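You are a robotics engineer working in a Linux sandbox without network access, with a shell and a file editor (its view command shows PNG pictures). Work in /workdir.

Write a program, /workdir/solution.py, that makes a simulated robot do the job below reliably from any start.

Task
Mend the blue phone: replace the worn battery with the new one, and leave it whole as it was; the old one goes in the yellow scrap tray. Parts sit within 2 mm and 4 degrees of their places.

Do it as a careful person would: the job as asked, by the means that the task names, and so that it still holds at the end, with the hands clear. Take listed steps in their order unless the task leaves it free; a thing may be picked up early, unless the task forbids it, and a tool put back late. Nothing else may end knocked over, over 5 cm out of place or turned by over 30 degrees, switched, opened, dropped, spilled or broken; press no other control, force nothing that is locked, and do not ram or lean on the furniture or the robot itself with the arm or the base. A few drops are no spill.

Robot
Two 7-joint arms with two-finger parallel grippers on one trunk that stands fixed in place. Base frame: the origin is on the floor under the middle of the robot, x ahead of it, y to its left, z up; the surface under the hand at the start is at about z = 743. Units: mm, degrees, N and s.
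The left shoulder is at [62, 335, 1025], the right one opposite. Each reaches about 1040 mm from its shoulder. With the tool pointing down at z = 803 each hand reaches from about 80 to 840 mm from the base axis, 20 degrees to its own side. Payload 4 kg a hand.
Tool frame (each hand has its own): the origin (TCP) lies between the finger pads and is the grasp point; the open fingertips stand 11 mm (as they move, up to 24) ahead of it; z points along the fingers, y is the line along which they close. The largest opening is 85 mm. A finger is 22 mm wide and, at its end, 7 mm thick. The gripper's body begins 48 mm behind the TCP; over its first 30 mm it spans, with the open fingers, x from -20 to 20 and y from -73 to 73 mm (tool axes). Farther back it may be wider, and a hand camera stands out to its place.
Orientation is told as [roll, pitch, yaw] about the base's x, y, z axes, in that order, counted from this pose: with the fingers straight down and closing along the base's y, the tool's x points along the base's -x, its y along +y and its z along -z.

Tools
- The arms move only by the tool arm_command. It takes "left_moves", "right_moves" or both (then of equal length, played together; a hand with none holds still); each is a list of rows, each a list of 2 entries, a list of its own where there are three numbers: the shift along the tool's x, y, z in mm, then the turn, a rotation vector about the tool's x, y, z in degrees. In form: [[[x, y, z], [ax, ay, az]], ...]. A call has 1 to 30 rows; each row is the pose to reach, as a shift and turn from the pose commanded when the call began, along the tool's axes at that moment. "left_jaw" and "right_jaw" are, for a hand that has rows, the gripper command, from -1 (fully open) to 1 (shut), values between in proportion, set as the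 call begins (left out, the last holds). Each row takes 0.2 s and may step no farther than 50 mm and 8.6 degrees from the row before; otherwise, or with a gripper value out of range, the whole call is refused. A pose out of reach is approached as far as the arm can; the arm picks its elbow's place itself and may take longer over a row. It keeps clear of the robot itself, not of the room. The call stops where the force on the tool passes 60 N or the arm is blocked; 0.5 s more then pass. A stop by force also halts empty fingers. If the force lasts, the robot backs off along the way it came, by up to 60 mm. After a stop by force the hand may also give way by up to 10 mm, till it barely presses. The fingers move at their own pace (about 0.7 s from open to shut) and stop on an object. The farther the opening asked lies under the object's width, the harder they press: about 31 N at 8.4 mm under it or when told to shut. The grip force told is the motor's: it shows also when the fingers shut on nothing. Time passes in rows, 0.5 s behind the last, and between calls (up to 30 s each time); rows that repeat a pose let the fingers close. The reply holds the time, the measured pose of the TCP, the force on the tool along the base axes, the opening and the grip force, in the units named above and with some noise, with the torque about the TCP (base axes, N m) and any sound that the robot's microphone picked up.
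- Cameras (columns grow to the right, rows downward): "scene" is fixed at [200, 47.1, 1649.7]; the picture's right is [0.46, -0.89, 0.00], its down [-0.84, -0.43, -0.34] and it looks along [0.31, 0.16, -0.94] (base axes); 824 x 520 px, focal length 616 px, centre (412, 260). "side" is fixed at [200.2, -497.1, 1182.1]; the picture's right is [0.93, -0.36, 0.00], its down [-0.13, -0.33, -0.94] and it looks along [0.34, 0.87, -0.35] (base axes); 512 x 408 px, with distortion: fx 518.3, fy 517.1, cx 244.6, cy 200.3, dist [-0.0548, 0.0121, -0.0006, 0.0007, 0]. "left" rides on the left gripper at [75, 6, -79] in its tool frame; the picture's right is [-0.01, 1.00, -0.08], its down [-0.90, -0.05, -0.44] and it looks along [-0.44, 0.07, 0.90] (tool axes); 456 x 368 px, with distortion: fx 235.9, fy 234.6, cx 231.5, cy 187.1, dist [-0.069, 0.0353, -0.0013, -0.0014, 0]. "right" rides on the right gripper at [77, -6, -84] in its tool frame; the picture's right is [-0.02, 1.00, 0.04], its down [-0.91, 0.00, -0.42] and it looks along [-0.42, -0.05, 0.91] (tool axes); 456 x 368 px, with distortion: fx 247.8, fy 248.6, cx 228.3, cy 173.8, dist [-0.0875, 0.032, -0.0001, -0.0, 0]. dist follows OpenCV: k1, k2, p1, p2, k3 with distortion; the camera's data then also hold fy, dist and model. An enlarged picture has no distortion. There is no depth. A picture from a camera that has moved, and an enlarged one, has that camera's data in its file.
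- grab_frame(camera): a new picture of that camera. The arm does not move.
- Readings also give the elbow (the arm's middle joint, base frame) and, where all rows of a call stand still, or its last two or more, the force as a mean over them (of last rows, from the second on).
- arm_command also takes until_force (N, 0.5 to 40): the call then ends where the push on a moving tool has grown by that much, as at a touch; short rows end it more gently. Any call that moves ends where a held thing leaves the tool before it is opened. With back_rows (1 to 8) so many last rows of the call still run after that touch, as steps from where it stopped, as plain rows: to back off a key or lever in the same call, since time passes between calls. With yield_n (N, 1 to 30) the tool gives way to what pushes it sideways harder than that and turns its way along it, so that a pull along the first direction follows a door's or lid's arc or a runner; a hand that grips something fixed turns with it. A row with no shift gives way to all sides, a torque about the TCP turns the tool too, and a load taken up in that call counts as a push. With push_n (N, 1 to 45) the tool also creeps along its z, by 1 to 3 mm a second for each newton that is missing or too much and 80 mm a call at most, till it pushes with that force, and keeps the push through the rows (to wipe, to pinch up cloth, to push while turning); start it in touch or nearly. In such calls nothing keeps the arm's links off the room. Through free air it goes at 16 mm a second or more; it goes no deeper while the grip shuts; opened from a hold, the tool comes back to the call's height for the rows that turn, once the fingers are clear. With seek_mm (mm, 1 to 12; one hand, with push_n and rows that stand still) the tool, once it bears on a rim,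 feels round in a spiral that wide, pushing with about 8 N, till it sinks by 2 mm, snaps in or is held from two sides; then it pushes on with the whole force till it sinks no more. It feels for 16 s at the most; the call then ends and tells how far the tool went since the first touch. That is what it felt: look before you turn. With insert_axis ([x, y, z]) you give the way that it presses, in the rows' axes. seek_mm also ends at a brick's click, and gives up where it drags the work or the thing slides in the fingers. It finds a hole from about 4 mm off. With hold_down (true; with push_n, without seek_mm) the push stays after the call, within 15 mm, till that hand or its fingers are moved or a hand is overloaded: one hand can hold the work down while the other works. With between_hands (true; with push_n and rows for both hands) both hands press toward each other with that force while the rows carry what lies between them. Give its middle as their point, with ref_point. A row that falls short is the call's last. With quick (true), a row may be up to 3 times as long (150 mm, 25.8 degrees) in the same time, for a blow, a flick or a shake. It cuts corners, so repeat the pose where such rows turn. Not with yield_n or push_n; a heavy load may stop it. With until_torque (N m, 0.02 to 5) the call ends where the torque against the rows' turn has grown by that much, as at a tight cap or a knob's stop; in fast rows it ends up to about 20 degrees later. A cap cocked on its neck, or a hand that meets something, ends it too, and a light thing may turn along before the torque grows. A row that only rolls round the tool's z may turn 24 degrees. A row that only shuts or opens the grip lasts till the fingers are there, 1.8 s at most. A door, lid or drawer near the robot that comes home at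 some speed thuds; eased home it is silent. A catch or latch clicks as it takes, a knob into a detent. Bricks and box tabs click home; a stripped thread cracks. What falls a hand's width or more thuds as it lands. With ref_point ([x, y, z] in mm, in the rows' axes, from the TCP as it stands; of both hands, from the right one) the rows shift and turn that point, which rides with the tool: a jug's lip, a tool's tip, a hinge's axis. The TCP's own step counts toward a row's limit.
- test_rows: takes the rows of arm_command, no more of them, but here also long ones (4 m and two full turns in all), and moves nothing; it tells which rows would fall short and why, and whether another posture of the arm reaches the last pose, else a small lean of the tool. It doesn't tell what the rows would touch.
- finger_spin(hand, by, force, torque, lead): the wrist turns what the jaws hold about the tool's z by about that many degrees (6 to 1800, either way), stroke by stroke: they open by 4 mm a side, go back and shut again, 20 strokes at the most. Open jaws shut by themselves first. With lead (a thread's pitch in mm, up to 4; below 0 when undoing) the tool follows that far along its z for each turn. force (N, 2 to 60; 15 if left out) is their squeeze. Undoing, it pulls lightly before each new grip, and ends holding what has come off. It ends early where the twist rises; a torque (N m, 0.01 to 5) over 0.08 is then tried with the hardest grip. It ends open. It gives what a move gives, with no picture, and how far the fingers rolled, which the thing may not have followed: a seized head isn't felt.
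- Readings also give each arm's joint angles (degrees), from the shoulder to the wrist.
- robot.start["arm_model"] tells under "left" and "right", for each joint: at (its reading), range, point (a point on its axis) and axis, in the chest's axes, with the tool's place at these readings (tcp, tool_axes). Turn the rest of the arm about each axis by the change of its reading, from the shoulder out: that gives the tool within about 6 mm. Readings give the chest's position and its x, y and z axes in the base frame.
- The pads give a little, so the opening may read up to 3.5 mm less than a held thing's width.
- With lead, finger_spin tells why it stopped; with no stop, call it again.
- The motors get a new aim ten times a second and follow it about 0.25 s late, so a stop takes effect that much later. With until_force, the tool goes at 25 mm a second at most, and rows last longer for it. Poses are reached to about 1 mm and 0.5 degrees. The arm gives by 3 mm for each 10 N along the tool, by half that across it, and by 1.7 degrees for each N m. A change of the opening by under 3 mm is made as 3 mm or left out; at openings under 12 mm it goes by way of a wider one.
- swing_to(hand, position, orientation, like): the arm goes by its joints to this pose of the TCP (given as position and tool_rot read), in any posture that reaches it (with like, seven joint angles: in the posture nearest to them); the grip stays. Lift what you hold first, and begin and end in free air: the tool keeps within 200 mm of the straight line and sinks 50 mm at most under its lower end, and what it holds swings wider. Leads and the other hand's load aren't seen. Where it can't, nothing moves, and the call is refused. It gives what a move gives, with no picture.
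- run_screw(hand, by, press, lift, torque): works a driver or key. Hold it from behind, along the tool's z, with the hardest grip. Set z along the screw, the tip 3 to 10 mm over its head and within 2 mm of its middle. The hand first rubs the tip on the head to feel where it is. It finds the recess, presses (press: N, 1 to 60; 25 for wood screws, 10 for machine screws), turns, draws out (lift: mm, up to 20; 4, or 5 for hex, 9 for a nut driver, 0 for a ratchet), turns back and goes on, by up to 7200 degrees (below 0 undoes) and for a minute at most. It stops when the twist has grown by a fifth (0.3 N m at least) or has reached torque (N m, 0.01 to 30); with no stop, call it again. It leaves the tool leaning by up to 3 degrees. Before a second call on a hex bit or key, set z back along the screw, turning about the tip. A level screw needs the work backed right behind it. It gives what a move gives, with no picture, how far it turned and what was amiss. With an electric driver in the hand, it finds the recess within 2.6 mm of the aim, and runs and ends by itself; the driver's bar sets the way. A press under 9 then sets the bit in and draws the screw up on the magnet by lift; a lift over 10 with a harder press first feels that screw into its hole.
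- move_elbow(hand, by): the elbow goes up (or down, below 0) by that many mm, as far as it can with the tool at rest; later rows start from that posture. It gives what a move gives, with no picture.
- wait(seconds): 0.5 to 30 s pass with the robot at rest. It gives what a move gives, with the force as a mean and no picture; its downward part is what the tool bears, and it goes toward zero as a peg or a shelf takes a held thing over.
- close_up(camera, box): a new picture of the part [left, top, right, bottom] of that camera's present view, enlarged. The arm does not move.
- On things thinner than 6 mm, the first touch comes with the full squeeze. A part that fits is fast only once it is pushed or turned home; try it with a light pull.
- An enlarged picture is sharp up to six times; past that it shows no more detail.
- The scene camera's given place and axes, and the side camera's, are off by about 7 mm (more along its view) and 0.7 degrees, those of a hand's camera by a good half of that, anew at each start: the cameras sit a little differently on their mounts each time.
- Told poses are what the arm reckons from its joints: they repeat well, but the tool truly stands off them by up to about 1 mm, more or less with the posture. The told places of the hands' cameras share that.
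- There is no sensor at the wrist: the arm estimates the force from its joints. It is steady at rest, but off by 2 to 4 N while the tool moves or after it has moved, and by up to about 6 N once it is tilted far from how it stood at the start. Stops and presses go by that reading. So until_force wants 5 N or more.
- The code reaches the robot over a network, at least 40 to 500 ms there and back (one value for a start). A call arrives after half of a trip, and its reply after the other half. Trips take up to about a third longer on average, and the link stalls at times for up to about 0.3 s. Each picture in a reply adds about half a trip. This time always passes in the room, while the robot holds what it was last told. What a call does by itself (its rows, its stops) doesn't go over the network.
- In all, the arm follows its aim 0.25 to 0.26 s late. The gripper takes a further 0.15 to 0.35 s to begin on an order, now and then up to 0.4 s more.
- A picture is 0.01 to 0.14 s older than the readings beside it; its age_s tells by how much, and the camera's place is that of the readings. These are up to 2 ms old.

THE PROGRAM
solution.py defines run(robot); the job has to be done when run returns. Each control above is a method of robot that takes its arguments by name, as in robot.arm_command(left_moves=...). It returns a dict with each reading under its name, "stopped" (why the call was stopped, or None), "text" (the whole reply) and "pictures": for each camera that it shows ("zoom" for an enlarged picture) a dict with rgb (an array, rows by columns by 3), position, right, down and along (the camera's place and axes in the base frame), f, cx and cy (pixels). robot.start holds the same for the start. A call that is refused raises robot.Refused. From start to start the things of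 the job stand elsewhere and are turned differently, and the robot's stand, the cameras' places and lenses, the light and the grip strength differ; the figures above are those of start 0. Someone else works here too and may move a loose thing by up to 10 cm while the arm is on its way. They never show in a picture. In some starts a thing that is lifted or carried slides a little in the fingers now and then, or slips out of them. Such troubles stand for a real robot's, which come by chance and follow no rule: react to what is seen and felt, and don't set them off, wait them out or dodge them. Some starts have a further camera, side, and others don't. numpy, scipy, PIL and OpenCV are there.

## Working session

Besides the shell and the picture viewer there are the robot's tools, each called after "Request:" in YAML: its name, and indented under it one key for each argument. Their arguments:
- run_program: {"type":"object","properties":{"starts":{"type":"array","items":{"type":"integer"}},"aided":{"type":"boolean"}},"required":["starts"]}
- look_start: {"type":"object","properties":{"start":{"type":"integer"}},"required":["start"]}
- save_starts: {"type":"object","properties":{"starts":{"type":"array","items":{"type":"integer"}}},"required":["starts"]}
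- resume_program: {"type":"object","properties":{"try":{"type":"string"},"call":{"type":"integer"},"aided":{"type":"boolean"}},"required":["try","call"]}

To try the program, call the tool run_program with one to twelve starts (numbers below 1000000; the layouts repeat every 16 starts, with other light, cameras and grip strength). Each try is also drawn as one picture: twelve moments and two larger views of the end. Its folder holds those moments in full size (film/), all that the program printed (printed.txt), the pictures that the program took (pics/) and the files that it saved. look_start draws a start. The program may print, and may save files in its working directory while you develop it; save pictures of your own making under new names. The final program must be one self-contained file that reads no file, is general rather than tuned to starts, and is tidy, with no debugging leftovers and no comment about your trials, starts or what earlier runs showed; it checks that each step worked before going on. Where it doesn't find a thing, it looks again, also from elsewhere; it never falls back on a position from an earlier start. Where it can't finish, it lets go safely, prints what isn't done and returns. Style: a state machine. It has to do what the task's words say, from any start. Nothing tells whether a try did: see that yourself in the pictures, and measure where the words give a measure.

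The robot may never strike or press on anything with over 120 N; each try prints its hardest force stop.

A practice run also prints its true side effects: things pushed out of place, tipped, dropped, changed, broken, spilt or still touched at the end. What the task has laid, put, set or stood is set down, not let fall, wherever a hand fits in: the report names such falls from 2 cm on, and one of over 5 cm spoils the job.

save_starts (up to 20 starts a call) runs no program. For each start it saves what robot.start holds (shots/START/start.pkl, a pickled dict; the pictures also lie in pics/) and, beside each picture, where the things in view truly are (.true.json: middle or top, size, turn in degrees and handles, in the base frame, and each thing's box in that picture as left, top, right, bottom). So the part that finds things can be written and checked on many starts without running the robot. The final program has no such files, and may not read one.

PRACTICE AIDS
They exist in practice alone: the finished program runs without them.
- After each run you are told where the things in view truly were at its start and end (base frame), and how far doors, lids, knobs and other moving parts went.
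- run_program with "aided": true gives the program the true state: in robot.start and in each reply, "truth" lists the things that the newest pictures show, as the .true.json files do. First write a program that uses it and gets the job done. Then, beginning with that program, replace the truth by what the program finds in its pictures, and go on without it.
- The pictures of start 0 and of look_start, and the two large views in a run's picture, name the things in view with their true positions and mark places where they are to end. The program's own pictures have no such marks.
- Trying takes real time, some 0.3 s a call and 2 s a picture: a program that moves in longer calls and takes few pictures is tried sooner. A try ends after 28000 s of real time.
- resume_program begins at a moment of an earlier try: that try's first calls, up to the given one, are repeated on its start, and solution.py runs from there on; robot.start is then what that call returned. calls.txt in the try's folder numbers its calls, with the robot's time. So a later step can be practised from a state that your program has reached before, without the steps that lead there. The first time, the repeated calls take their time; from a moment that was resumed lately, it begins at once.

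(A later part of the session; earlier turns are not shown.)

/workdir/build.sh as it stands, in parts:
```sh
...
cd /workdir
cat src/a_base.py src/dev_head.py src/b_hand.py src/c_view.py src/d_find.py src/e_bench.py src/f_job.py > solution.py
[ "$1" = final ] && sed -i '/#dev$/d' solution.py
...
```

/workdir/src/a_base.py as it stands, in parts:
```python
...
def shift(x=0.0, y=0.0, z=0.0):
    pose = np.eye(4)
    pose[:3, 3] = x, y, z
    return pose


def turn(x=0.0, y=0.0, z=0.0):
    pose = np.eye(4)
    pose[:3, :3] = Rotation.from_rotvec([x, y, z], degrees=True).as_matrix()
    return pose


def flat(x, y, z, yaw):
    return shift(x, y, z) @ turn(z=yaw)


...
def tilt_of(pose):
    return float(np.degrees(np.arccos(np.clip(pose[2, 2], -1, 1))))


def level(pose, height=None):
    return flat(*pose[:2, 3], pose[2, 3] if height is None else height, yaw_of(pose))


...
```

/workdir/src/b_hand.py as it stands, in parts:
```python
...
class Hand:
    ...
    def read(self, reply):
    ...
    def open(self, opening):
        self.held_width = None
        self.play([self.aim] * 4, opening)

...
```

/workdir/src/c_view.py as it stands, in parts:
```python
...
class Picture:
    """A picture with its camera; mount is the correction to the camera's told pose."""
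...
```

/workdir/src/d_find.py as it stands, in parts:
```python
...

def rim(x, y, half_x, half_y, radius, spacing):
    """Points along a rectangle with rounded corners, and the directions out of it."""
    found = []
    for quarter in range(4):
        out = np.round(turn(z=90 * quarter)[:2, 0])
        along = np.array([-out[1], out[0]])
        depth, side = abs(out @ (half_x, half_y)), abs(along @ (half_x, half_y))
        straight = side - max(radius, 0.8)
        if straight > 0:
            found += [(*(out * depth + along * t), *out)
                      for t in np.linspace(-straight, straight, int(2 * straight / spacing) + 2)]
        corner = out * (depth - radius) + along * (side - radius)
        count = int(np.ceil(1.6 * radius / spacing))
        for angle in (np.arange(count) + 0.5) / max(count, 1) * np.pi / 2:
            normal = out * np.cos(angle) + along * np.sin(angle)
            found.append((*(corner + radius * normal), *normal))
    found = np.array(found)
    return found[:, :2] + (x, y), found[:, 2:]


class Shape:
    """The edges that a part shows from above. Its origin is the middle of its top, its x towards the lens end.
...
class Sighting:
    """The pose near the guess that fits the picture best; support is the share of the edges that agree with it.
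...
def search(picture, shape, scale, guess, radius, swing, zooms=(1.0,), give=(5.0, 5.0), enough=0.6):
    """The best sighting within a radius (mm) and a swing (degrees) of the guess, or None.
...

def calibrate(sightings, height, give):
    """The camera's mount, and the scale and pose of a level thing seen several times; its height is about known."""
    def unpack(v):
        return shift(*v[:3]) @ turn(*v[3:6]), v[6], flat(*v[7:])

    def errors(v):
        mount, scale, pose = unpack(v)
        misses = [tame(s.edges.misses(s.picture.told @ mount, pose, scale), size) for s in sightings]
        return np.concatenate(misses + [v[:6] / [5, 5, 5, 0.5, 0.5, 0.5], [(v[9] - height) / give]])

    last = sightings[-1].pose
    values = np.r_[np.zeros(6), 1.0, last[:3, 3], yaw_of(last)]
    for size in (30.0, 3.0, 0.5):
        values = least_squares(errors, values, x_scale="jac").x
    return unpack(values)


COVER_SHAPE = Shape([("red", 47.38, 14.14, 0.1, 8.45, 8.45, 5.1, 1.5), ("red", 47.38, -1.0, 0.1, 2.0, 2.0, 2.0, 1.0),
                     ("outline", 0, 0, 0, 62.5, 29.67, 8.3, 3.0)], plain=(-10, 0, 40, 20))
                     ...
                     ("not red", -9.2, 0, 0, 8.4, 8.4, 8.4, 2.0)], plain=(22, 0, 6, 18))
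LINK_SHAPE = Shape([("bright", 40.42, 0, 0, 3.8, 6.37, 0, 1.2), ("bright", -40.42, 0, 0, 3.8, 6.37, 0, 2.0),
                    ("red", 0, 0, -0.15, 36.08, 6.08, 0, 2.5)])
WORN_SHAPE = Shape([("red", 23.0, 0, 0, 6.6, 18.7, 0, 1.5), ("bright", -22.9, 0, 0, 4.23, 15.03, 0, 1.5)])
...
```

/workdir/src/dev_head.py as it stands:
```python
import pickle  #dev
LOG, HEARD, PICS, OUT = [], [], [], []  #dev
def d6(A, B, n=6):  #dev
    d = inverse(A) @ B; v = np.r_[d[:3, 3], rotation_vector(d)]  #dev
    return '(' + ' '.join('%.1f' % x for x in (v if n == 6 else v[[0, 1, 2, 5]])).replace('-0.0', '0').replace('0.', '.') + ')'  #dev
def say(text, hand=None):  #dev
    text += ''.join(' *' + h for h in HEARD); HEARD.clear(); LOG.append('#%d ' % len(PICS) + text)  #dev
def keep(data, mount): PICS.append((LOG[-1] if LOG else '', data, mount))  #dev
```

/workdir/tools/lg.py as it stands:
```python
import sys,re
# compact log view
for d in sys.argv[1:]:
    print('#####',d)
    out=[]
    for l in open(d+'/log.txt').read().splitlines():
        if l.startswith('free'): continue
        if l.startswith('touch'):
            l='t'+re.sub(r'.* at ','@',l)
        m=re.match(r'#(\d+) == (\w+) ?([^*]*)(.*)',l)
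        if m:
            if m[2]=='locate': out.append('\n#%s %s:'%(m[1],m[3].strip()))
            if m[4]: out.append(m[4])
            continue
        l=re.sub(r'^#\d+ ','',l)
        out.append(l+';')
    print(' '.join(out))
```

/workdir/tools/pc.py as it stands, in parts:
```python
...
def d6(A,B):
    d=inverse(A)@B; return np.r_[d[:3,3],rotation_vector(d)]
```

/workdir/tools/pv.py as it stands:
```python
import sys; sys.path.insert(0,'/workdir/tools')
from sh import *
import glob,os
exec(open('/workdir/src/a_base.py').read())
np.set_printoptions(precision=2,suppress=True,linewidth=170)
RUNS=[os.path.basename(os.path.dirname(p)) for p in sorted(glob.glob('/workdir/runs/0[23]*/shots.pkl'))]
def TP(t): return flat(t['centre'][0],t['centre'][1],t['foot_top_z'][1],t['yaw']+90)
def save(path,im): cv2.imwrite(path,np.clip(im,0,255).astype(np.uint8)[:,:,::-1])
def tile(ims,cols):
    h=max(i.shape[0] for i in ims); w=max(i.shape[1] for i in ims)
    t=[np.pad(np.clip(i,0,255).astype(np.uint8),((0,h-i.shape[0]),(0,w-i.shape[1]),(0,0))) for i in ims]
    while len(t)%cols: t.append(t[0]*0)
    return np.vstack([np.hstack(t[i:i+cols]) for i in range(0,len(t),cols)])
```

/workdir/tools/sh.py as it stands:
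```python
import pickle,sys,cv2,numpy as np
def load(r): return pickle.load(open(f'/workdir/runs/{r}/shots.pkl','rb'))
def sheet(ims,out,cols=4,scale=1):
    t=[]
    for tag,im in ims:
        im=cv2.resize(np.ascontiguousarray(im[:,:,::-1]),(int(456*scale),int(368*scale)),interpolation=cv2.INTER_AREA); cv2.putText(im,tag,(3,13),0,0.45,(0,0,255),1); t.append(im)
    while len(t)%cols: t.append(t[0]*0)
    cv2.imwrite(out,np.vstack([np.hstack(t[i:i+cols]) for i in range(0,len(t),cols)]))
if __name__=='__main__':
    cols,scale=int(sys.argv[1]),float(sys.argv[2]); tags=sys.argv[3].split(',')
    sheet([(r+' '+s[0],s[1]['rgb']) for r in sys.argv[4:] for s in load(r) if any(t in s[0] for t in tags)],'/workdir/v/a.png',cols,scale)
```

Request:
run_program:
  starts: [0,3,4,11,14,9]

```text
start 0: the program ran to its end; ended at 855 s after 828 calls; force stops 0; side effects: none; picture: runs/034_start0/film.png
truly, at the start (base frame, mm): new battery middle [437.0, 132.0, 758.0], turned 69.0 degrees; phone chassis middle [539.0, 270.0, 772.0], turned -80.0 degrees; blue back cover middle [539.0, 270.0, 775.0], turned -80.0 degrees; scrap top [616.0, 161.0, 747.0], turned -86.0 degrees; blue parts board middle [556.0, 450.0, 746.0], turned -113.0 degrees; small battery board middle [427.0, 98.0, 750.0], turned -116.0 degrees; blue cleaning caddy middle [546.0, -221.0, 765.0], turned -76.0 degrees; white keymat middle [452.0, 712.0, 759.0], turned -56.0 degrees; yellow scrap tray middle [616.0, 161.0, 756.0], turned -86.0 degrees; clear screen lens middle [506.0, 748.0, 757.0], turned -56.0 degrees; silver arrow pad middle [407.0, 771.0, 759.0], turned -56.0 degrees
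truly, at the end (base frame, mm): new battery middle [529.0, 268.0, 773.0], turned -80.0 degrees; phone chassis middle [539.0, 270.0, 772.0], turned -80.0 degrees; black inner frame middle [539.0, 270.0, 775.0], turned -80.0 degrees; blue back cover middle [539.0, 270.0, 775.0], turned -80.0 degrees; worn battery middle [618.0, 159.0, 750.0], turned 95.0 degrees; scrap top [615.0, 160.0, 747.0], turned -86.0 degrees; small battery board middle [427.0, 98.0, 750.0], turned -116.0 degrees; yellow scrap tray middle [615.0, 160.0, 756.0], turned -86.0 degrees; blue parts board middle [555.0, 447.0, 746.0], turned -112.0 degrees; leaflet middle [792.0, 199.0, 866.0], turned -82.0 degrees; blue cleaning caddy middle [546.0, -221.0, 765.0], turned -76.0 degrees
the whole phone came up with the inner frame; putting it back
the whole phone came up with the inner frame; putting it back
insert: the part is not between the fingers
looking for the new battery
The battery is replaced, the phone is closed and the worn battery lies in the tray.

start 3: the program ran to its end; ended at 746 s after 655 calls; force stops 0; side effects: none; picture: runs/034_start3/film.png
truly, at the start (base frame, mm): new battery middle [540.0, -77.0, 751.0], turned 110.0 degrees; phone chassis middle [657.0, 61.0, 766.0], turned -82.0 degrees; blue back cover middle [657.0, 61.0, 769.0], turned -82.0 degrees; scrap top [730.0, -50.0, 738.0], turned -66.0 degrees; small battery board middle [543.0, -107.0, 742.0], turned -80.0 degrees; blue parts board middle [608.0, 288.0, 738.0], turned -70.0 degrees; yellow scrap tray middle [730.0, -50.0, 747.0], turned -66.0 degrees; white keymat middle [536.0, 502.0, 750.0], turned -86.0 degrees; blue cleaning caddy middle [641.0, -429.0, 754.0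], turned -82.0 degrees; clear screen lens middle [603.0, 507.0, 749.0], turned -86.0 degrees; small display middle [669.0, 511.0, 749.0], turned -86.0 degrees; silver arrow pad middle [527.0, 578.0, 751.0], turned -86.0 degrees; leaflet middle [874.0, 146.0, 858.0], turned -78.0 degrees
truly, at the end (base frame, mm): new battery middle [646.0, 60.0, 767.0], turned -82.0 degrees; phone chassis middle [657.0, 61.0, 766.0], turned -82.0 degrees; amber flex link middle [646.0, 60.0, 769.0], turned -82.0 degrees; black inner frame middle [657.0, 61.0, 768.0], turned -82.0 degrees; blue back cover middle [657.0, 61.0, 769.0], turned -83.0 degrees; worn battery middle [729.0, -49.0, 741.0], turned -66.0 degrees; scrap top [730.0, -50.0, 738.0], turned -66.0 degrees; small battery board middle [543.0, -107.0, 742.0], turned -80.0 degrees; yellow scrap tray middle [730.0, -50.0, 747.0], turned -66.0 degrees; blue parts board middle [608.0, 288.0, 738.0], turned -70.0 degrees; leaflet middle [874.0, 146.0, 858.0], turned -78.0 degrees; blue cleaning caddy middle [641.0, -429.0, 754.0], turned -82.0 degrees
The battery is replaced, the phone is closed and the worn battery lies in the tray.

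start 4: the program ran to its end; ended at 714 s after 590 calls; force stops 0; side effects: none; picture: runs/034_start4/film.png
truly, at the start (base frame, mm): new battery middle [575.0, -181.0, 746.0], turned 87.0 degrees; phone chassis middle [573.0, 4.0, 759.0], turned -96.0 degrees; blue back cover middle [573.0, 4.0, 763.0], turned -96.0 degrees; scrap top [441.0, -118.0, 735.0], turned 94.0 degrees; blue parts board middle [582.0, 226.0, 735.0], turned -64.0 degrees; yellow scrap tray middle [441.0, -118.0, 744.0], turned 94.0 degrees; blue cleaning caddy middle [479.0, -482.0, 750.0], turned -81.0 degrees; small battery board middle [582.0, -150.0, 738.0], turned 67.0 degrees
truly, at the end (base frame, mm): new battery middle [564.0, 5.0, 761.0], turned -96.0 degrees; phone chassis middle [573.0, 4.0, 759.0], turned -96.0 degrees; amber flex link middle [564.0, 5.0, 762.0], turned -96.0 degrees; black inner frame middle [573.0, 4.0, 762.0], turned -96.0 degrees; blue back cover middle [573.0, 4.0, 763.0], turned -96.0 degrees; worn battery middle [441.0, -118.0, 738.0], turned -86.0 degrees; scrap top [441.0, -118.0, 735.0], turned 94.0 degrees; yellow scrap tray middle [441.0, -118.0, 744.0], turned 94.0 degrees; small battery board middle [582.0, -150.0, 738.0], turned 67.0 degrees; blue parts board middle [582.0, 226.0, 735.0], turned -64.0 degrees; blue cleaning caddy middle [479.0, -482.0, 750.0], turned -81.0 degrees; white spray bottle middle [603.0, -643.0, 789.0], turned -96.0 degrees; leaflet middle [810.0, 15.0, 869.0], turned -91.0 degrees; small wooden rack middle [568.0, -704.0, 769.0], turned -96.0 degrees
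The battery is replaced, the phone is closed and the worn battery lies in the tray.

start 11: the program ran to its end; ended at 1049 s after 847 calls; force stops 1, the hardest at 60 N; side effects: none; picture: runs/034_start11/film.png
truly, at the start (base frame, mm): new battery middle [723.0, -322.0, 753.0], turned 81.0 degrees; phone chassis middle [713.0, -130.0, 766.0], turned -98.0 degrees; blue back cover middle [713.0, -130.0, 770.0], turned -98.0 degrees; scrap top [587.0, -270.0, 740.0], turned 71.0 degrees; blue parts board middle [724.0, 87.0, 740.0], turned -66.0 degrees; yellow scrap tray middle [587.0, -270.0, 749.0], turned 71.0 degrees; blue cleaning caddy middle [586.0, -602.0, 756.0], turned -98.0 degrees; small display middle [716.0, 294.0, 751.0], turned -147.0 degrees; clear screen lens middle [680.0, 350.0, 751.0], turned -147.0 degrees; small battery board middle [730.0, -295.0, 743.0], turned 75.0 degrees
truly, at the end (base frame, mm): new battery middle [703.0, -128.0, 768.0], turned -98.0 degrees; phone chassis middle [713.0, -130.0, 766.0], turned -98.0 degrees; amber flex link middle [612.0, -99.0, 754.0], turned -120.0 degrees; black inner frame middle [625.0, -414.0, 740.0], turned -98.0 degrees; blue back cover middle [568.0, -19.0, 741.0], turned -58.0 degrees; worn battery middle [585.0, -271.0, 743.0], turned -108.0 degrees; scrap top [587.0, -270.0, 740.0], turned 71.0 degrees; yellow scrap tray middle [587.0, -270.0, 749.0], turned 71.0 degrees; small battery board middle [730.0, -295.0, 743.0], turned 75.0 degrees; blue parts board middle [724.0, 87.0, 740.0], turned -66.0 degrees; white keymat middle [644.0, 406.0, 753.0], turned -147.0 degrees; leaflet middle [966.0, -118.0, 871.0], turned -99.0 degrees
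fasten: the flex link does not sit right
pick: the part is not between the fingers
looking for the flex link
fasten: the flex link does not sit right
fasten: the flex link does not sit right
lift: the part is not between the fingers
looking for the flex link
pick: the part is not between the fingers
pick: the arm was stopped in row 1 (right hand): the force on the tool passed its limit at 60 N (the readings are from after the stop); the commanded pose is now the measured one
recover: the part is not between the fingers
pick: the part is not between the fingers
pick: the part is not between the fingers
pick: the part is not between the fingers
pick: the part is not between the fingers
Not done: flex link to the seat, inner frame to the seat, back cover to the seat

start 14: the program ran to its end; ended at 902 s after 873 calls; force stops 0; side effects: none; picture: runs/034_start14/film.png
truly, at the start (base frame, mm): new battery middle [547.0, 208.0, 762.0], turned 93.0 degrees; phone chassis middle [698.0, 283.0, 774.0], turned -78.0 degrees; blue back cover middle [698.0, 283.0, 777.0], turned -78.0 degrees; scrap top [769.0, 155.0, 751.0], turned -95.0 degrees; small battery board middle [558.0, 173.0, 753.0], turned -68.0 degrees; blue parts board middle [626.0, 511.0, 750.0], turned -112.0 degrees
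truly, at the end (base frame, mm): new battery middle [689.0, 281.0, 775.0], turned -78.0 degrees; phone chassis middle [698.0, 283.0, 774.0], turned -78.0 degrees; amber flex link middle [689.0, 281.0, 776.0], turned -78.0 degrees; blue back cover middle [698.0, 283.0, 777.0], turned -78.0 degrees; worn battery middle [769.0, 154.0, 753.0], turned 85.0 degrees; scrap top [769.0, 155.0, 751.0], turned -95.0 degrees; small battery board middle [558.0, 173.0, 753.0], turned -68.0 degrees; yellow scrap tray middle [769.0, 155.0, 760.0], turned -95.0 degrees; blue parts board middle [626.0, 511.0, 750.0], turned -112.0 degrees; leaflet middle [920.0, 453.0, 882.0], turned -73.0 degrees
fasten: the new battery does not sit right
fasten: the flex link does not sit right
pick: the part is not between the fingers
fasten: the flex link does not sit right
The battery is replaced, the phone is closed and the worn battery lies in the tray.

start 9: the program ran to its end; ended at 799 s after 627 calls; force stops 0; side effects: none; picture: runs/034_start9/film.png
truly, at the start (base frame, mm): new battery middle [606.0, 5.0, 748.0], turned 129.0 degrees; phone chassis middle [694.0, 198.0, 761.0], turned -80.0 degrees; blue back cover middle [694.0, 198.0, 764.0], turned -80.0 degrees; scrap top [768.0, 38.0, 736.0], turned -65.0 degrees; blue parts board middle [603.0, 376.0, 735.0], turned -119.0 degrees; small battery board middle [622.0, -19.0, 739.0], turned -51.0 degrees; small display middle [592.0, 669.0, 747.0], turned -101.0 degrees; clear screen lens middle [529.0, 681.0, 746.0], turned -101.0 degrees; white keymat middle [466.0, 694.0, 748.0], turned -101.0 degrees
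truly, at the end (base frame, mm): new battery middle [685.0, 196.0, 762.0], turned -80.0 degrees; phone chassis middle [694.0, 198.0, 761.0], turned -80.0 degrees; amber flex link middle [684.0, 197.0, 764.0], turned -81.0 degrees; black inner frame middle [694.0, 198.0, 763.0], turned -80.0 degrees; blue back cover middle [694.0, 198.0, 764.0], turned -80.0 degrees; worn battery middle [767.0, 39.0, 739.0], turned -65.0 degrees; scrap top [768.0, 38.0, 736.0], turned -65.0 degrees; small battery board middle [622.0, -19.0, 739.0], turned -51.0 degrees; blue parts board middle [603.0, 376.0, 735.0], turned -119.0 degrees; yellow scrap tray middle [768.0, 38.0, 745.0], turned -65.0 degrees; leaflet middle [932.0, 273.0, 868.0], turned -87.0 degrees
The battery is replaced, the phone is closed and the worn battery lies in the tray.
```

```bash
cd /workdir && python3 tools/lg.py runs/034_start0 runs/034_start11 runs/034_start14
```

```text
##### runs/034_start0
t@-0.2 F6; cal s0.998 left (539.0 269.0 779.9 1.0) mount (1.5 -.7 -1.8 .3 -.3 -.3) res [0.1  0.12 0.14 0.12] grip 21; 
#6 back cover>bench: seat (0 -.1 .1 .0 .0 .0); grip 0.5; pry 1.5 F9 T0.7; pry 2.5 F11 T0.5 *pop *pop; *snap held (.5 .3 -.9 .4 .1 .3); rest 1.00 (.3 -1.0 -.4 0); t@5.6 F7; opened 6.4; released (-.3 .0 .0 -.2 .4 .1); 
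#11 inner frame>bench: seat (.2 -.8 -.2 0 .3 -.1); grip 0.4; rock 4.0 F10 T0.1; rock 8.0 F13 T0.5; rock 12.0 F12 T0.6 *pop; held (3.8 -.6 .4 -.2 -12.1 .3) *pop; rest None; t@0.7 F4; insert (.1 -.7 .8 .1 -.3 -.2); opened 5.9 *snap; released (.2 .2 -.1 -.1 .6 .1); sits (-.2 -.6 1.0 .0 .4 -.1); t@-0.2 F7; press F11 (.5 -.3 -1.2 .0) *snap; press F48 (-.1 .0 -.6 .0); sits (-.4 -.8 -.3 .0 .4 0); 
#19 inner frame>bench: seat (-.2 -1.0 -.3 0 .4 .0); grip 0.0; rock 4.0 F12 T0.4; rock 8.0 F11 T0.5; rock 12.0 F12 T0.6 *pop; held (3.7 -.2 .3 -.2 -12.4 .4) *pop; rest None; t@0.9 F6; insert (.1 -.4 .9 .0 .0 0); opened 6.0 *snap; released (-.3 .1 -.3 .2 .3 .2); sits (-.4 -.4 .8 .0 .5 .1); t@-0.1 F6; press F8 (.0 .1 -1.0 -.1) *snap; press F46 (0 .0 -.6 0); sits (-.2 -.5 -.3 .0 .4 0); 
#27 inner frame>bench: seat (-.1 -1.0 -.4 .0 .4 0); grip 0.4; rock 4.0 F11 T0.4; rock 8.0 F11 T0.6; rock 12.0 F10 T0.4 *pop; held (4.1 -.2 .3 -.8 -12.4 .2); rest 1.00 (.2 -.1 -.1 -.1); t@1.5 F7; opened 5.9; released (-.3 .2 -1.9 .0 .3 0); 
#32 flex link>bench: seat (.1 -.2 -.4 -.2 .1 .0); t@0.6 F5; grip 0.0; lever F4 *pop; held (-1.6 -1.3 -.4 -3.2 1.1 .3); rest 1.00 (0 -.3 -.3 0); t@6.4 F6; opened 6.3; released (.0 -2.5 -.6 -.1 .4 0); 
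#37 worn battery>tray: seat (.0 -.1 -.4 0 .2 .0); t@0.2 F6; grip 0.3; lever F8; held (-.4 .3 -.6 .1 -.3 .1); rest 1.00 (.0 -.3 -.3 .0); tray (13.0 1.0 .0 18.0) [37. 59.]; tray (-5.3 .8 .0 1.5) [46. 60.]; t@0.2 F4; opened 6.3; released (.2 .3 -.3 .1 .2 -.1); in tray (2.8 -.7 6.4 5.0 -.8 -178.6); 
#46 battery bay>stays: seat (.4 .1 -.5 -.1 .3 .0); 
#47 new battery>seat: held (.3 .1 .9 .2 -.1 .3); TROUBLE the part is not between the fingers; 
#49 new battery>seat: search 1.00 (-116.5 -109.8 -21.0 4.5 22.1 124.8); held (-.6 -.3 -.3 -.2 -.3 .2); t@-0.0 F6; insert (.3 -.3 -.2 0 .1 .0); opened 2.1; released (0 .0 .2 0 .0 0); sits (.3 0 -.3 -.1 .1 0); t@0.2 F7; press F31 (-.1 .0 -.1 .0); sits (.2 -.2 -.1 0 .2 .1); 
#58 flex link>seat: held (.4 .1 -.2 -.4 .2 -.7); t@-0.1 F6; insert (0 -.6 .8 -.3 -1.4 -.2); opened 1.0; released (-.2 .1 .5 -.2 1.4 -.2); sits (-.2 -.3 1.1 -.2 .0 -.3); t@-1.5 F6; press F45 (-.1 -.3 -.4 0) *snap; sits (-.3 -.2 -.3 .0 .1 -.3); 
#65 inner frame>seat: held (-.5 .1 .1 .1 -.4 .0); t@0.7 F6; insert (.1 -.2 .7 .0 0 0); press F26 (-.6 .3 -1.9 .0) *snap; opened 1.4; released (-.5 .2 -1.1 0 .4 -.1); sits (-.5 -.1 -.3 0 .5 -.1); t@-0.0 F7; press F47 (.0 .0 -.6 0); sits (-.4 -.1 -.4 0 .3 -.1); 
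#72 back cover>seat: held (1.0 .1 -.8 .1 .1 .1); t@0.7 F6; insert (.4 -.5 .9 .4 .1 -.2); press F24 (.8 .2 -4.4 .2); opened 2.5; released (-.4 .2 -.2 -.5 0 .5); sits (-.6 -.4 1.0 .0 .1 .2); t@-0.2 F5; press F35 (-.6 .2 -1.5 .0) *snap; press F47 (.0 .0 -.6 .0); sits (-.4 -.1 -.3 -.1 .0 0); end;
##### runs/034_start11
t@-0.4 F6; cal s1.024 right (713.3 -13.1 774.5 -8.0) mount (1.7 -1.4 2.4 .4 -.2 -.1) res [0.17 0.15 0.14 0.12] grip 86; 
#6 back cover>bench: seat (-.2 -.2 -.1 .0 .1 0); grip 0.8; pry 1.5 F6 T0.2 *pop *pop; *snap held (.5 0 .4 -.3 .1 -.1); rest 1.00 (.0 -.3 .5 -.1); t@-1.2 F4; opened 6.4; released (-.1 .9 -.8 .4 -.1 0); 
#11 inner frame>bench: seat (.1 -.5 .3 -.1 0 -.1); grip 0.1; rock 4.0 F6 T2.2; rock 8.0 F6 T2.0; rock 12.0 F12 T0.9 *pop; held (2.2 -.3 -.1 -.4 -6.4 .0); rest 1.00 (.1 -.2 .4 0); ttouch [-0.1  0.2  0.  -0.4 -0.4  0.1  0.1 -0.1  0.1 -0.3 -0.1  0.1  0.   0.;   1.5] 3.0 at -0.5 F6; opened 5.6; released (.9 .3 -.3 0 .2 -.1); 
#16 flex link>bench: seat (.6 -.1 1.0 .1 -.5 .0); t@-1.1 F7; press F46 (.1 -.1 -.4 .1); t@-0.8 F6; grip 0.1; lever F1 *pop; held (-1.2 0 -.9 .1 .6 .3); rest 1.00 (.2 .1 -.1 0); t@-0.7 F5; opened 5.6; released (.4 -.2 -.2 -.6 -.8 .1); 
#22 worn battery>tray: seat (.5 -.2 .1 .1 -.1 .0); t@-0.0 F4; grip 0.2; lever F5; held (-.6 .3 -.5 .2 0 0); rest 1.00 (0 .0 .2 0); tray None; tray (1.0 2.0 .0 18.0) [45. 56.]; t@-0.6 F5; opened 5.6; released (.3 .6 -.2 -.1 -.2 0); in tray (2.4 2.1 6.5 -6.6 0 179.8); 
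#31 battery bay>stays: seat (-.1 0 -.1 .1 .0 -.1); 
#32 new battery>seat: held (-.3 .4 .4 .6 .2 0); t@0.5 F4; insert (.3 -.1 .6 .2 -.1 0); opened 1.6; released (-.2 .4 -.2 .3 .1 .0); sits (.0 .2 .4 .5 .1 0); t@0.2 F4; press F32 (.1 .0 -.7 0); sits (.4 .3 .3 .1 -.1 .0); 
#39 flex link>seat: held (-.6 .1 .8 -.3 .1 .2); t@1.8 F4; insert (.6 .3 1.7 -.3 -.3 -.1); t@1.3 F5; insert (.3 .3 1.9 .0 -.3 -.2); t@0.9 F4; insert (0 -.1 1.0 .2 -.6 -.2) *snap; t@1.5 F3; insert (.5 .3 1.8 -.1 -.5 0) *pop; t@1.3 F5; insert (-.5 -.2 1.6 .2 -.4 .0); opened 1.6; released (.1 .1 .3 .3 -.8 .1); sits (.3 -.3 2.5 .2 -.8 .1); TROUBLE the flex link does not sit right; 
#53 flex link>seat: TROUBLE the part is not between the fingers; 
#54 flex link>seat: search 0.94 (-56.0 -18.4 -6.1 7.8 -1.4 84.2); held (-1.1 -.5 .4 -.9 0 -.7); t@1.7 F5; insert (.5 .1 1.7 -.1 -.1 -.3); t@1.2 F6; insert (.1 -.1 .8 .0 -.4 0) *snap; opened 1.6; released (.1 -.1 .1 .1 -.4 .1); sits (.5 -.2 1.1 .1 -.6 .2); t@-1.1 F5; press F47 (-.1 .1 -.5 0); sits (.8 0 1.4 .0 -.7 .2); TROUBLE the flex link does not sit right; 
#65 flex link>seat: held (-1.3 .1 1.7 .7 1.3 .2) *pop; rest 1.00 (.1 .4 .3 .0); t@1.8 F6; insert (.4 .0 1.8 -.5 -.3 .2); t@1.8 F5; insert (.6 .1 1.6 .7 .1 .1); opened 1.2; released (-.1 -.2 .6 -.6 -1.0 .5); sits (1.1 -.3 2.6 .1 -.9 .6); TROUBLE the flex link does not sit right; 
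#74 flex link>seat: TROUBLE the part is not between the fingers; 
#75 flex link>seat: search 0.73 (-95.0 24.6 2.2 4.9 .9 -51.4); t@11.3 F10; TROUBLE the part is not between the fingers; 
#79 flex link>seat: t@2.9 F5; TROUBLE the arm was stopped in row 1 (right hand): the force on the tool passed its limit at 60 N (the readings are from after the stop); the commanded pose is now the measured one; TROUBLE the part is not between the fingers; 
#80 flex link>seat: t@3.0 F5; TROUBLE the part is not between the fingers; 
#82 flex link>seat: t@3.3 F4; TROUBLE the part is not between the fingers; 
#83 flex link>seat: t@2.8 F8; TROUBLE the part is not between the fingers; 
#85 flex link>seat: t@2.8 F8; TROUBLE the part is not between the fingers; end;
##### runs/034_start14
t@-0.3 F7; cal s0.922 left (698.2 282.8 78.7 11.8) mount (1.3 -1.7 1.5 .1 .1 .0) res [0.17 0.1  0.09 0.08] grip 59; 
#6 back cover>bench: seat (.0 .1 .2 .0 .0 0); grip 0.5; pry 1.5 F10 T0.7 *pop; *snap held (-.8 -.1 .9 -.2 -.1 .1) *pop; rest 1.00 (.1 -.3 0 .1); t@8.7 F4; opened 6.0; released (.0 .1 -.9 -.1 .3 0); 
#11 inner frame>bench: seat (.1 -.2 .1 -.1 .1 -.1); grip 0.0; rock 4.0 F9 T1.5; rock 8.0 F12 T0.5 *pop; held (1.5 .2 .1 -.4 -4.6 0); rest 1.00 (0 0 .1 0); t@8.7 F5; opened 5.7; released (.0 -.4 -.2 -.3 .2 .0); 
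#16 flex link>bench: seat (.4 -.1 .7 -.1 -.4 0); t@-0.7 F6; press F46 (.0 .2 -.4 0); t@-0.2 F7; grip 0.3; lever F5 *pop; held (-.8 .3 -.4 .2 .4 -.9); rest 1.00 (.2 0 .0 0); t@3.1 F7; opened 6.3; released (.3 -.3 .1 -.2 -.2 -.1); 
#22 worn battery>tray: seat (.3 -.1 .1 .0 0 0); t@0.0 F5; grip 0.3; lever F5; held (-1.1 -.1 .0 0 -.1 .0); rest 1.00 (-.1 0 .0 .1); tray None; tray (-1.0 3.0 .0 18.0) [47. 61.]; t@3.5 F4; opened 5.7; released (.3 -.3 -2.7 .4 -5.3 .2); in tray (1.7 2.1 9.6 .2 3.8 0); 
#31 battery bay>stays: seat (0 -.1 -.1 0 .1 0); 
#32 new battery>seat: held (-.3 .6 -.3 .9 -.2 -.2); t@0.7 F6; insert (.7 -.3 .8 -.2 .1 .1); opened 1.5; released (.1 .7 .3 1.9 0 .1); sits (.8 .4 .7 1.8 .1 .1); TROUBLE the new battery does not sit right; 
#38 new battery>seat: held (0 .8 -.4 1.3 -.3 -.1); rest 1.00 (.2 .2 .1 0); t@0.8 F8; insert (.2 -.2 1.0 -.1 -.2 -.1); opened 1.5; released (-.2 .1 -.4 -1.1 .6 .0); sits (.1 0 .6 -1.0 .4 -.1); t@0.3 F4; press F31 (.0 .1 -.8 .0); sits (.1 .2 .0 .0 0 -.1); 
#46 flex link>seat: held (-.3 -.2 .2 -.9 -.3 -.5); t@-0.2 F8; insert (.2 .1 .3 -.1 -.4 -.1) *snap; opened 1.5; released (-.3 .2 .1 0 -.2 .1); sits (.5 .1 .7 -.1 -.5 0); t@-0.4 F4; press F47 (.2 .3 -.6 0); sits (.5 .1 .9 .2 -.4 0); TROUBLE the flex link does not sit right; 
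#53 flex link>seat: TROUBLE the part is not between the fingers; 
#54 flex link>seat: held (-.8 .3 1.2 .2 .6 -1.0) *pop; rest 1.00 (.2 -.2 .1 0); t@0.2 F5; insert (.1 .3 .3 .0 -.4 .2) *snap; opened 1.5; released (-.1 -.1 .1 -.3 -.1 -.1); sits (.2 .1 .9 .0 -.4 0); t@-0.7 F5; press F45 (0 .3 -.7 0); sits (.4 .1 .8 .0 -.4 0); TROUBLE the flex link does not sit right; 
#62 flex link>seat: held (.1 .1 .3 -.3 .4 -.7) *pop; rest 1.00 (.1 .0 0 -.1); t@-0.2 F8; insert (.2 .2 .4 -.2 -.4 -.3) *snap; opened 1.5; released (0 0 -.1 -.2 -.1 .5); sits (.5 0 .6 .0 -.4 .1); t@-0.4 F4; press F47 (-.2 .0 -.5 0); sits (.5 .1 .6 -.2 -.4 .1); 
#70 inner frame>seat: held (.1 .1 .1 .1 .1 -.1); t@1.0 F8; insert (.3 -.1 1.0 -.1 -.1 0); press F13 (-.4 .3 -1.1 .0) *snap; opened 2.1; released (-.2 .3 -.9 .1 .2 0); sits (.1 .1 .2 -.1 .1 -.1); t@-0.1 F5; press F47 (-.2 -.2 -.5 .0); sits (.3 .1 0 -.1 .1 0); 
#77 back cover>seat: held (.2 .2 -.4 -.1 .2 -.3); t@-0.6 F7; insert (-.3 -.2 -.3 0 .0 .2) *snap; press F30 (0 0 .0 .0); opened 1.8; released (.2 -.1 .3 .1 .1 .0); sits (.1 -.1 -.1 .1 .0 .2); t@0.3 F4; press F48 (0 -.1 -.4 .0); sits (.2 .0 -.1 .1 .0 .2); end;
```

```bash
cd /workdir && python3 - <<'E'
p='src/dev_head.py'
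s=open(p).read()
s=s.replace("import pickle  #dev","import pickle, re  #dev\nnp.set_printoptions(linewidth=300)  #dev")
s=s.replace("""return '(' + ' '.join('%.1f' % x for x in (v if n == 6 else v[[0, 1, 2, 5]])).replace('-0.0', '0').replace('0.', '.') + ')'""","""return '(' + ' '.join(re.sub(r'^(-?)0\\.', r'\\1.', '%.1f' % x) if abs(x) >= 0.05 else '0' for x in (v if n == 6 else v[[0, 1, 2, 5]])) + ')'""")
open(p,'w').write(s)
E
cat src/dev_head.py | head -6; cat tools/pc.py; python3 tools/lg.py runs/034_start3 runs/034_start4 runs/034_start9 | grep -E "###|cal|link"
```

```text
import pickle, re  #dev
np.set_printoptions(linewidth=300)  #dev
LOG, HEARD, PICS, OUT = [], [], [], []  #dev
def d6(A, B, n=6):  #dev
    d = inverse(A) @ B; v = np.r_[d[:3, 3], rotation_vector(d)]  #dev
    return '(' + ' '.join(re.sub(r'^(-?)0\.', r'\1.', '%.1f' % x) if abs(x) >= 0.05 else '0' for x in (v if n == 6 else v[[0, 1, 2, 5]])) + ')'  #dev
exec(open('/workdir/tools/pv.py').read())
for f in ('dev_head','b_hand','c_view','d_find','e_bench'): exec(open(f'/workdir/src/{f}.py').read())
import time
def draw(sg,shape,s):
    im=cv2.resize(sg.picture.rgb,None,fx=1.5,fy=1.5); px=sg.picture.pixels(apply(sg.pose,shape.points*s))*1.5
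    ok=np.zeros(len(px),bool); ok[np.flatnonzero(sg.edges.used)[np.abs(sg.edges.misses(sg.picture.camera,sg.pose,s))<0.8]]=True
    for p,o in zip(px,ok): cv2.circle(im,(int(p[0]),int(p[1])),1,(0,255,0) if o else (255,0,0),-1)
    return im
def d6(A,B):
    d=inverse(A)@B; return np.r_[d[:3,3],rotation_vector(d)]
##### runs/034_start3
t@-0.5 F5; cal s1.073 left (657.3 62.0 773.9 7.7) mount (-1.7 -4.2 -2.6 .0 -.1 .1) res [0.07 0.16 0.13 0.14] grip 48; 
#16 flex link>bench: seat (.2 -.1 -.1 0 .1 .1); t@0.2 F5; grip 0.1; lever F5 *pop; held (-.6 -.6 -.9 -.4 -.2 .2); rest 0.99 (.8 -.4 -.8 .1); t@-2.5 F10; opened 5.8; released (.1 .4 -.4 .0 .3 0); 
#39 flex link>seat: held (.2 -.5 .2 -.2 -.2 -.4); t@-0.1 F10; insert (0 -.1 .2 -.3 0 .0) *snap; opened 1.6; released (0 -.1 -.1 .2 0 .3); sits (-.1 .1 .0 -.1 .1 .3); t@0.1 F6; press F45 (.1 -.1 -.5 .1); sits (0 -.1 0 .1 .1 .3); 
##### runs/034_start4
t@-2.3 F8; cal s0.958 left (573.5 4.3 766.0 -5.5) mount (.7 -2.4 1.4 -.1 -.1 .0) res [0.15 0.1  0.1  0.1 ] grip 23; 
#16 flex link>bench: seat (.3 .2 .4 -.1 .0 .0); t@-0.3 F8; grip 0.3; lever F6 *pop; held (-.9 -1.2 -.8 -1.2 .6 0); rest 1.00 (.5 .1 .1 .0); t@2.1 F10; opened 5.9; released (.0 .1 -.6 .0 .3 .2); 
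#38 flex link>seat: held (.3 -.6 .7 -.4 -.5 .5); t@0.5 F6; insert (.2 -.1 1.3 .4 -.9 -.2); opened 1.8; released (.0 .2 .2 -.6 .6 -.3); sits (.4 0 1.7 .1 -.2 -.5); t@-0.9 F6; press F8 (-.4 .5 -.7 0) *snap; press F45 (.0 -.1 -.6 0); sits (.3 .3 .4 -.1 -.1 -.3); 
##### runs/034_start9
t@-3.0 F6; cal s0.982 left (693.8 197.6 768.4 9.8) mount (-1.6 -.9 -6.1 .3 -.1 .4) res [0.31 0.19 0.16 0.22] grip 85; 
#16 flex link>bench: seat (.6 -.2 .4 0 -.2 .1); t@-0.2 F6; grip 0.3; lever F5 *pop; held (-1.6 -.1 -.3 -.9 1.4 -.1); rest 1.00 (.3 -.1 -.1 .1); t@1.0 F7; opened 6.3; released (.4 -.1 -.1 .1 .1 -.1); 
#38 flex link>seat: held (.0 .4 .5 .5 -1.0 -.7); t@1.2 F6; insert (.1 .1 1.5 .2 -.2 -.1); opened 1.2; released (.1 -.5 -.2 -.6 -.5 -.9); sits (.2 -.1 1.9 -.2 -.4 -1.0); t@-0.9 F5; press F11 (.2 .4 -1.3 .0) *snap; press F47 (0 -.1 -.6 .0); sits (.5 -.1 .7 -.1 -.4 -.9); 
```

```bash
cd /workdir && cat tools/pv.py | head -40; cat > tools/pp.py <<'E'
# show program pictures: pp.py out.png run:idx run:idx ...
import sys,pickle,cv2,numpy as np
ims=[]
cache={}
for a in sys.argv[2:]:
    r,i=a.split(':')
    if r not in cache: cache[r]=pickle.load(open(f'/workdir/runs/{r}/pics.pkl','rb'))
    for k in i.split(','):
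        t,d,m=cache[r][int(k)-1]
        im=np.asarray(d['rgb'],np.uint8); f=min(520/im.shape[1],460/im.shape[0]); im=cv2.resize(im,None,fx=f,fy=f)
        c=np.zeros((460,520,3),np.uint8); c[:im.shape[0],:im.shape[1]]=im
        cv2.putText(c,f'{r} #{k}',(4,14),0,0.5,(255,255,0),1); ims.append(c)
n=min(3,len(ims)); ims+=[ims[0]*0]*(-len(ims)%n)
cv2.imwrite(sys.argv[1],np.vstack([np.hstack(ims[i:i+n]) for i in range(0,len(ims),n)])[...,::-1])
E
python3 tools/pp.py /tmp/a.png 034_start0:13,14,33 034_start11:17,78 034_start14:17
```

```text
import sys; sys.path.insert(0,'/workdir/tools')
from sh import *
import glob,os
exec(open('/workdir/src/a_base.py').read())
np.set_printoptions(precision=2,suppress=True,linewidth=170)
RUNS=[os.path.basename(os.path.dirname(p)) for p in sorted(glob.glob('/workdir/runs/0[23]*/shots.pkl'))]
def TP(t): return flat(t['centre'][0],t['centre'][1],t['foot_top_z'][1],t['yaw']+90)
def save(path,im): cv2.imwrite(path,np.clip(im,0,255).astype(np.uint8)[:,:,::-1])
def tile(ims,cols):
    h=max(i.shape[0] for i in ims); w=max(i.shape[1] for i in ims)
    t=[np.pad(np.clip(i,0,255).astype(np.uint8),((0,h-i.shape[0]),(0,w-i.shape[1]),(0,0))) for i in ims]
    while len(t)%cols: t.append(t[0]*0)
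    return np.vstack([np.hstack(t[i:i+cols]) for i in range(0,len(t),cols)])
```

View /tmp/a.png

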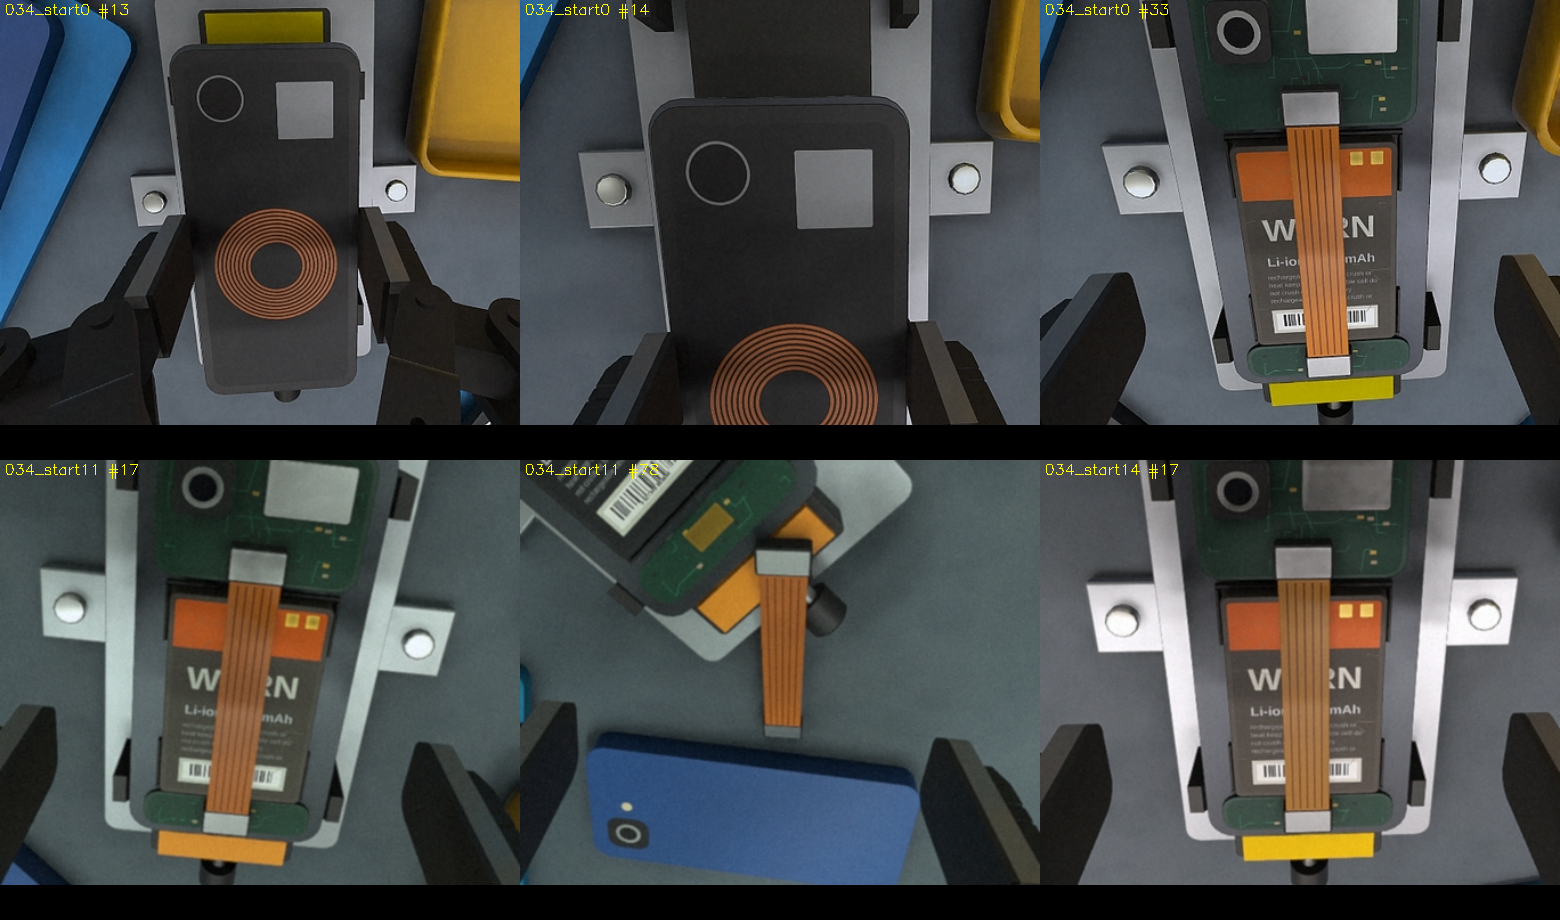

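```bash
cd /workdir && sed -n 500,506p runs/034_start14/calls.txt | cut -c1-260; grep -n -B3 -A2 "TROUBLE the part" runs/034_start14/log.txt | cut -c1-140;  grep -n -B3 -A1 "TROUBLE the part" runs/034_start11/log.txt | head -12| cut -c1-140; grep -c . runs/034_start14/calls.txt; grep -n "left the" runs/034_start*/calls.txt | cut -c1-300
```

```text
500 531.3 s arm_command
501 532.3 s arm_command
502 533.3 s arm_command
503 535.7 s arm_command
504 536.9 s arm_command
505 537.9 s arm_command
506 538.0 s test_rows
126-#53 == locate flex link>seat
127-#54 == pick flex link>seat
128-free [-0.3 -0.1  0.4 -0.4  0.2] miss (.3 .0 -.4 .2 .1 -.1)
129:#54 TROUBLE the part is not between the fingers
130-#54 == recover flex link>seat
131-#54 == locate flex link>seat
117-#53 == locate flex link>seat
118-#54 == pick flex link>seat
119-free [0.3 0.4 0.4 1.1 0.3] miss (-.4 -.7 .1 .3 -.2 .1)
120:#54 TROUBLE the part is not between the fingers
121-#54 == recover flex link>seat
--
162-#75 == pick flex link>seat
163-free [-0.6 -0.4 -0.6 -0.2  0.2] miss (-.2 -.4 -.8 -.1 .1 .0)
164-#75 == lift flex link>seat
165:#75 TROUBLE the part is not between the fingers
166-#75 == recover flex link>seat
--
873
```

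```bash
cd /workdir && cat > tools/lk.py <<'E'
exec(open('/workdir/tools/pc.py').read())
import re
for r in ['033_start0','033_start5']+['034_start%d'%k for k in (3,4,9,11,14)]:
    P=pickle.load(open(f'/workdir/runs/{r}/pics.pkl','rb')); L=open(f'/workdir/runs/{r}/log.txt').read()
    s=float(re.search(r'cal s([\d.]+)',L)[1])
    t,d,m=P[6]; pic=Picture(d,m)
    c=pic.camera; 
    ray=c[:3,2]; 
    g=flat(*(c[:3,3]+ray*150),np.degrees(np.arctan2(-c[1,1],-c[0,1])))
    cov=search(pic,COVER_SHAPE,s,g,60,15,(0.9,0.95,1,1.05,1.1),(50,2)); ph=level(cov.pose)
    for i,(t,d,m) in enumerate(P):
        if 'locate flex link>bench' in t:
            pic=Picture(d,m); seat=ph@shift(-10.2*s,0,-3.2*s)
            a=search(pic,LINK_SHAPE,s,seat,10,5); b=Sighting(pic,LINK_SHAPE,s,level(a.pose),(5,0.01),1.0)
            print(r,s,d6(seat,a.pose),d6(seat,b.pose),round(a.support,2),round(b.support,2))
E
python3 tools/lk.py
```

```text
033_start0 0.995 [-0.03  0.11 -0.02 -0.25  0.17  0.  ] [ 0.07  0.1   0.18 -0.    0.   -0.01] 0.92 0.92
033_start5 1.005 [ 0.28  0.01  0.41 -0.16 -0.12  0.02] [ 0.18  0.    0.25 -0.   -0.    0.02] 0.92 0.92
034_start3 1.073 [ 0.14  0.03  0.   -0.02  0.15  0.  ] [ 0.24  0.03  0.19 -0.    0.   -0.  ] 0.92 0.92
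034_start4 0.958 [ 0.31  0.26  0.36 -0.12  0.03 -0.01] [ 0.33  0.26  0.4  -0.    0.   -0.01] 0.92 0.92
034_start9 0.982 [ 0.52 -0.11  0.67 -0.04 -0.23 -0.01] [ 0.36 -0.12  0.36 -0.   -0.   -0.01] 0.92 0.92
034_start11 1.024 [ 0.77  0.15  1.12  0.06 -0.51  0.02] [ 0.39  0.12  0.45 -0.   -0.    0.  ] 0.92 0.92
034_start14 0.922 [ 0.38 -0.16  0.58 -0.09 -0.4   0.01] [ 0.04 -0.15  0.05 -0.   -0.    0.01] 0.92 0.92
```

```bash
cd /workdir && python3 - <<'E'
def sub(p,pairs):
    s=open(p).read()
    for a,b in pairs:
        assert s.count(a)==1,(p,a,s.count(a))
        s=s.replace(a,b)
    open(p,'w').write(s)
open('tools/ed.py','w').write('''def sub(p,pairs):
    s=open(p).read()
    for a,b in pairs:
        assert s.count(a)==1,(p,a,s.count(a))
        s=s.replace(a,b)
    open(p,'w').write(s)
''')
sub('src/d_find.py',[
('''LINK_SHAPE = Shape([("bright", 40.42, 0, 0, 3.8, 6.37, 0, 1.2), ("bright", -40.42, 0, 0, 3.8, 6.37, 0, 2.0),
                    ("red", 0, 0, -0.15, 36.08, 6.08, 0, 2.5)])''',
'''LINK_SHAPE = Shape([("bright", 40.5, 0, 0, 3.8, 6.4, 0, 1.2), ("bright", -40.5, 0, 0, 3.8, 6.4, 0, 2.0),
                    ("red", 0, 0, -0.15, 36.15, 6.1, 0, 2.5)])'''),
('''def calibrate(sightings''','''def search_lying(picture, shape, scale, guess, radius, swing, zooms):
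    """Like search, for a thing at rest: it mostly lies level, but it may also lean on something."""
    best = search(picture, shape, scale, guess, radius, swing, zooms, (30, 15), 0.3)
    if best and best.support < 0.88:
        for leaning in [level(best.pose) @ turn(*tilt) for tilt in TILTS]:
            best = search(picture, shape, scale, leaning, 16, 12, (0.86, 0.93, 1, 1.07), (30, 15),
                          best.support + 0.04) or best
    if best and tilt_of(best.pose) < 1.2:
        best = Sighting(picture, shape, scale, level(best.pose), (30, 0.01), 1.0)
    return best if best and best.support >= 0.6 else None


def calibrate(sightings'''),
('''

def rim(x''','''TILTS = [(0, 14), (0, -14), (0, 28), (0, -28), (0, 42), (0, -42), (20, 0), (-20, 0), (40, 0), (-40, 0)]


def rim(x'''),
])
E
cat > tools/tl.py <<'E'
exec(open('/workdir/tools/pc.py').read())
P=pickle.load(open('/workdir/runs/034_start11/pics.pkl','rb'))
for i in range(76,82):
    t,d,m=P[i]; pic=Picture(d,m); t0=time.time()
    wide=d.get('dist') is not None
    a=search_lying(pic,LINK_SHAPE,1.024,flat(650,-110,753,-8),260 if wide else 60,90,(0.96,1.02,1.1))
    print(i+1,wide,t[:30],a and (d6(np.eye(4),a.pose),round(a.support,2)),round(time.time()-t0,1))
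E
python3 tools/tl.py
```

```text
77 True #75 == locate flex link>seat (array([622.19, -97.05, 764.66, -12.77, -19.14, -53.32]), np.float64(0.95)) 2.3
78 False #77 search 0.73 (-95.0 24.6 2. (array([619.26, -96.25, 756.4 ,  -9.16, -18.08, -53.6 ]), np.float64(0.96)) 0.3
79 False #77 search 0.73 (-95.0 24.6 2. (array([619.29, -96.5 , 756.63,  -9.39, -18.25, -53.53]), np.float64(0.95)) 2.5
80 False #79 == locate flex link>seat (array([619.48, -96.73, 756.6 ,  -9.34, -18.3 , -53.59]), np.float64(0.96)) 2.3
81 False #80 == locate flex link>seat (array([624.23, -95.33, 756.73, -12.  , -17.35, -69.31]), np.float64(0.92)) 2.5
82 False #80 == locate flex link>seat (array([623.98, -95.06, 756.44, -11.82, -17.31, -69.33]), np.float64(0.92)) 2.4
```

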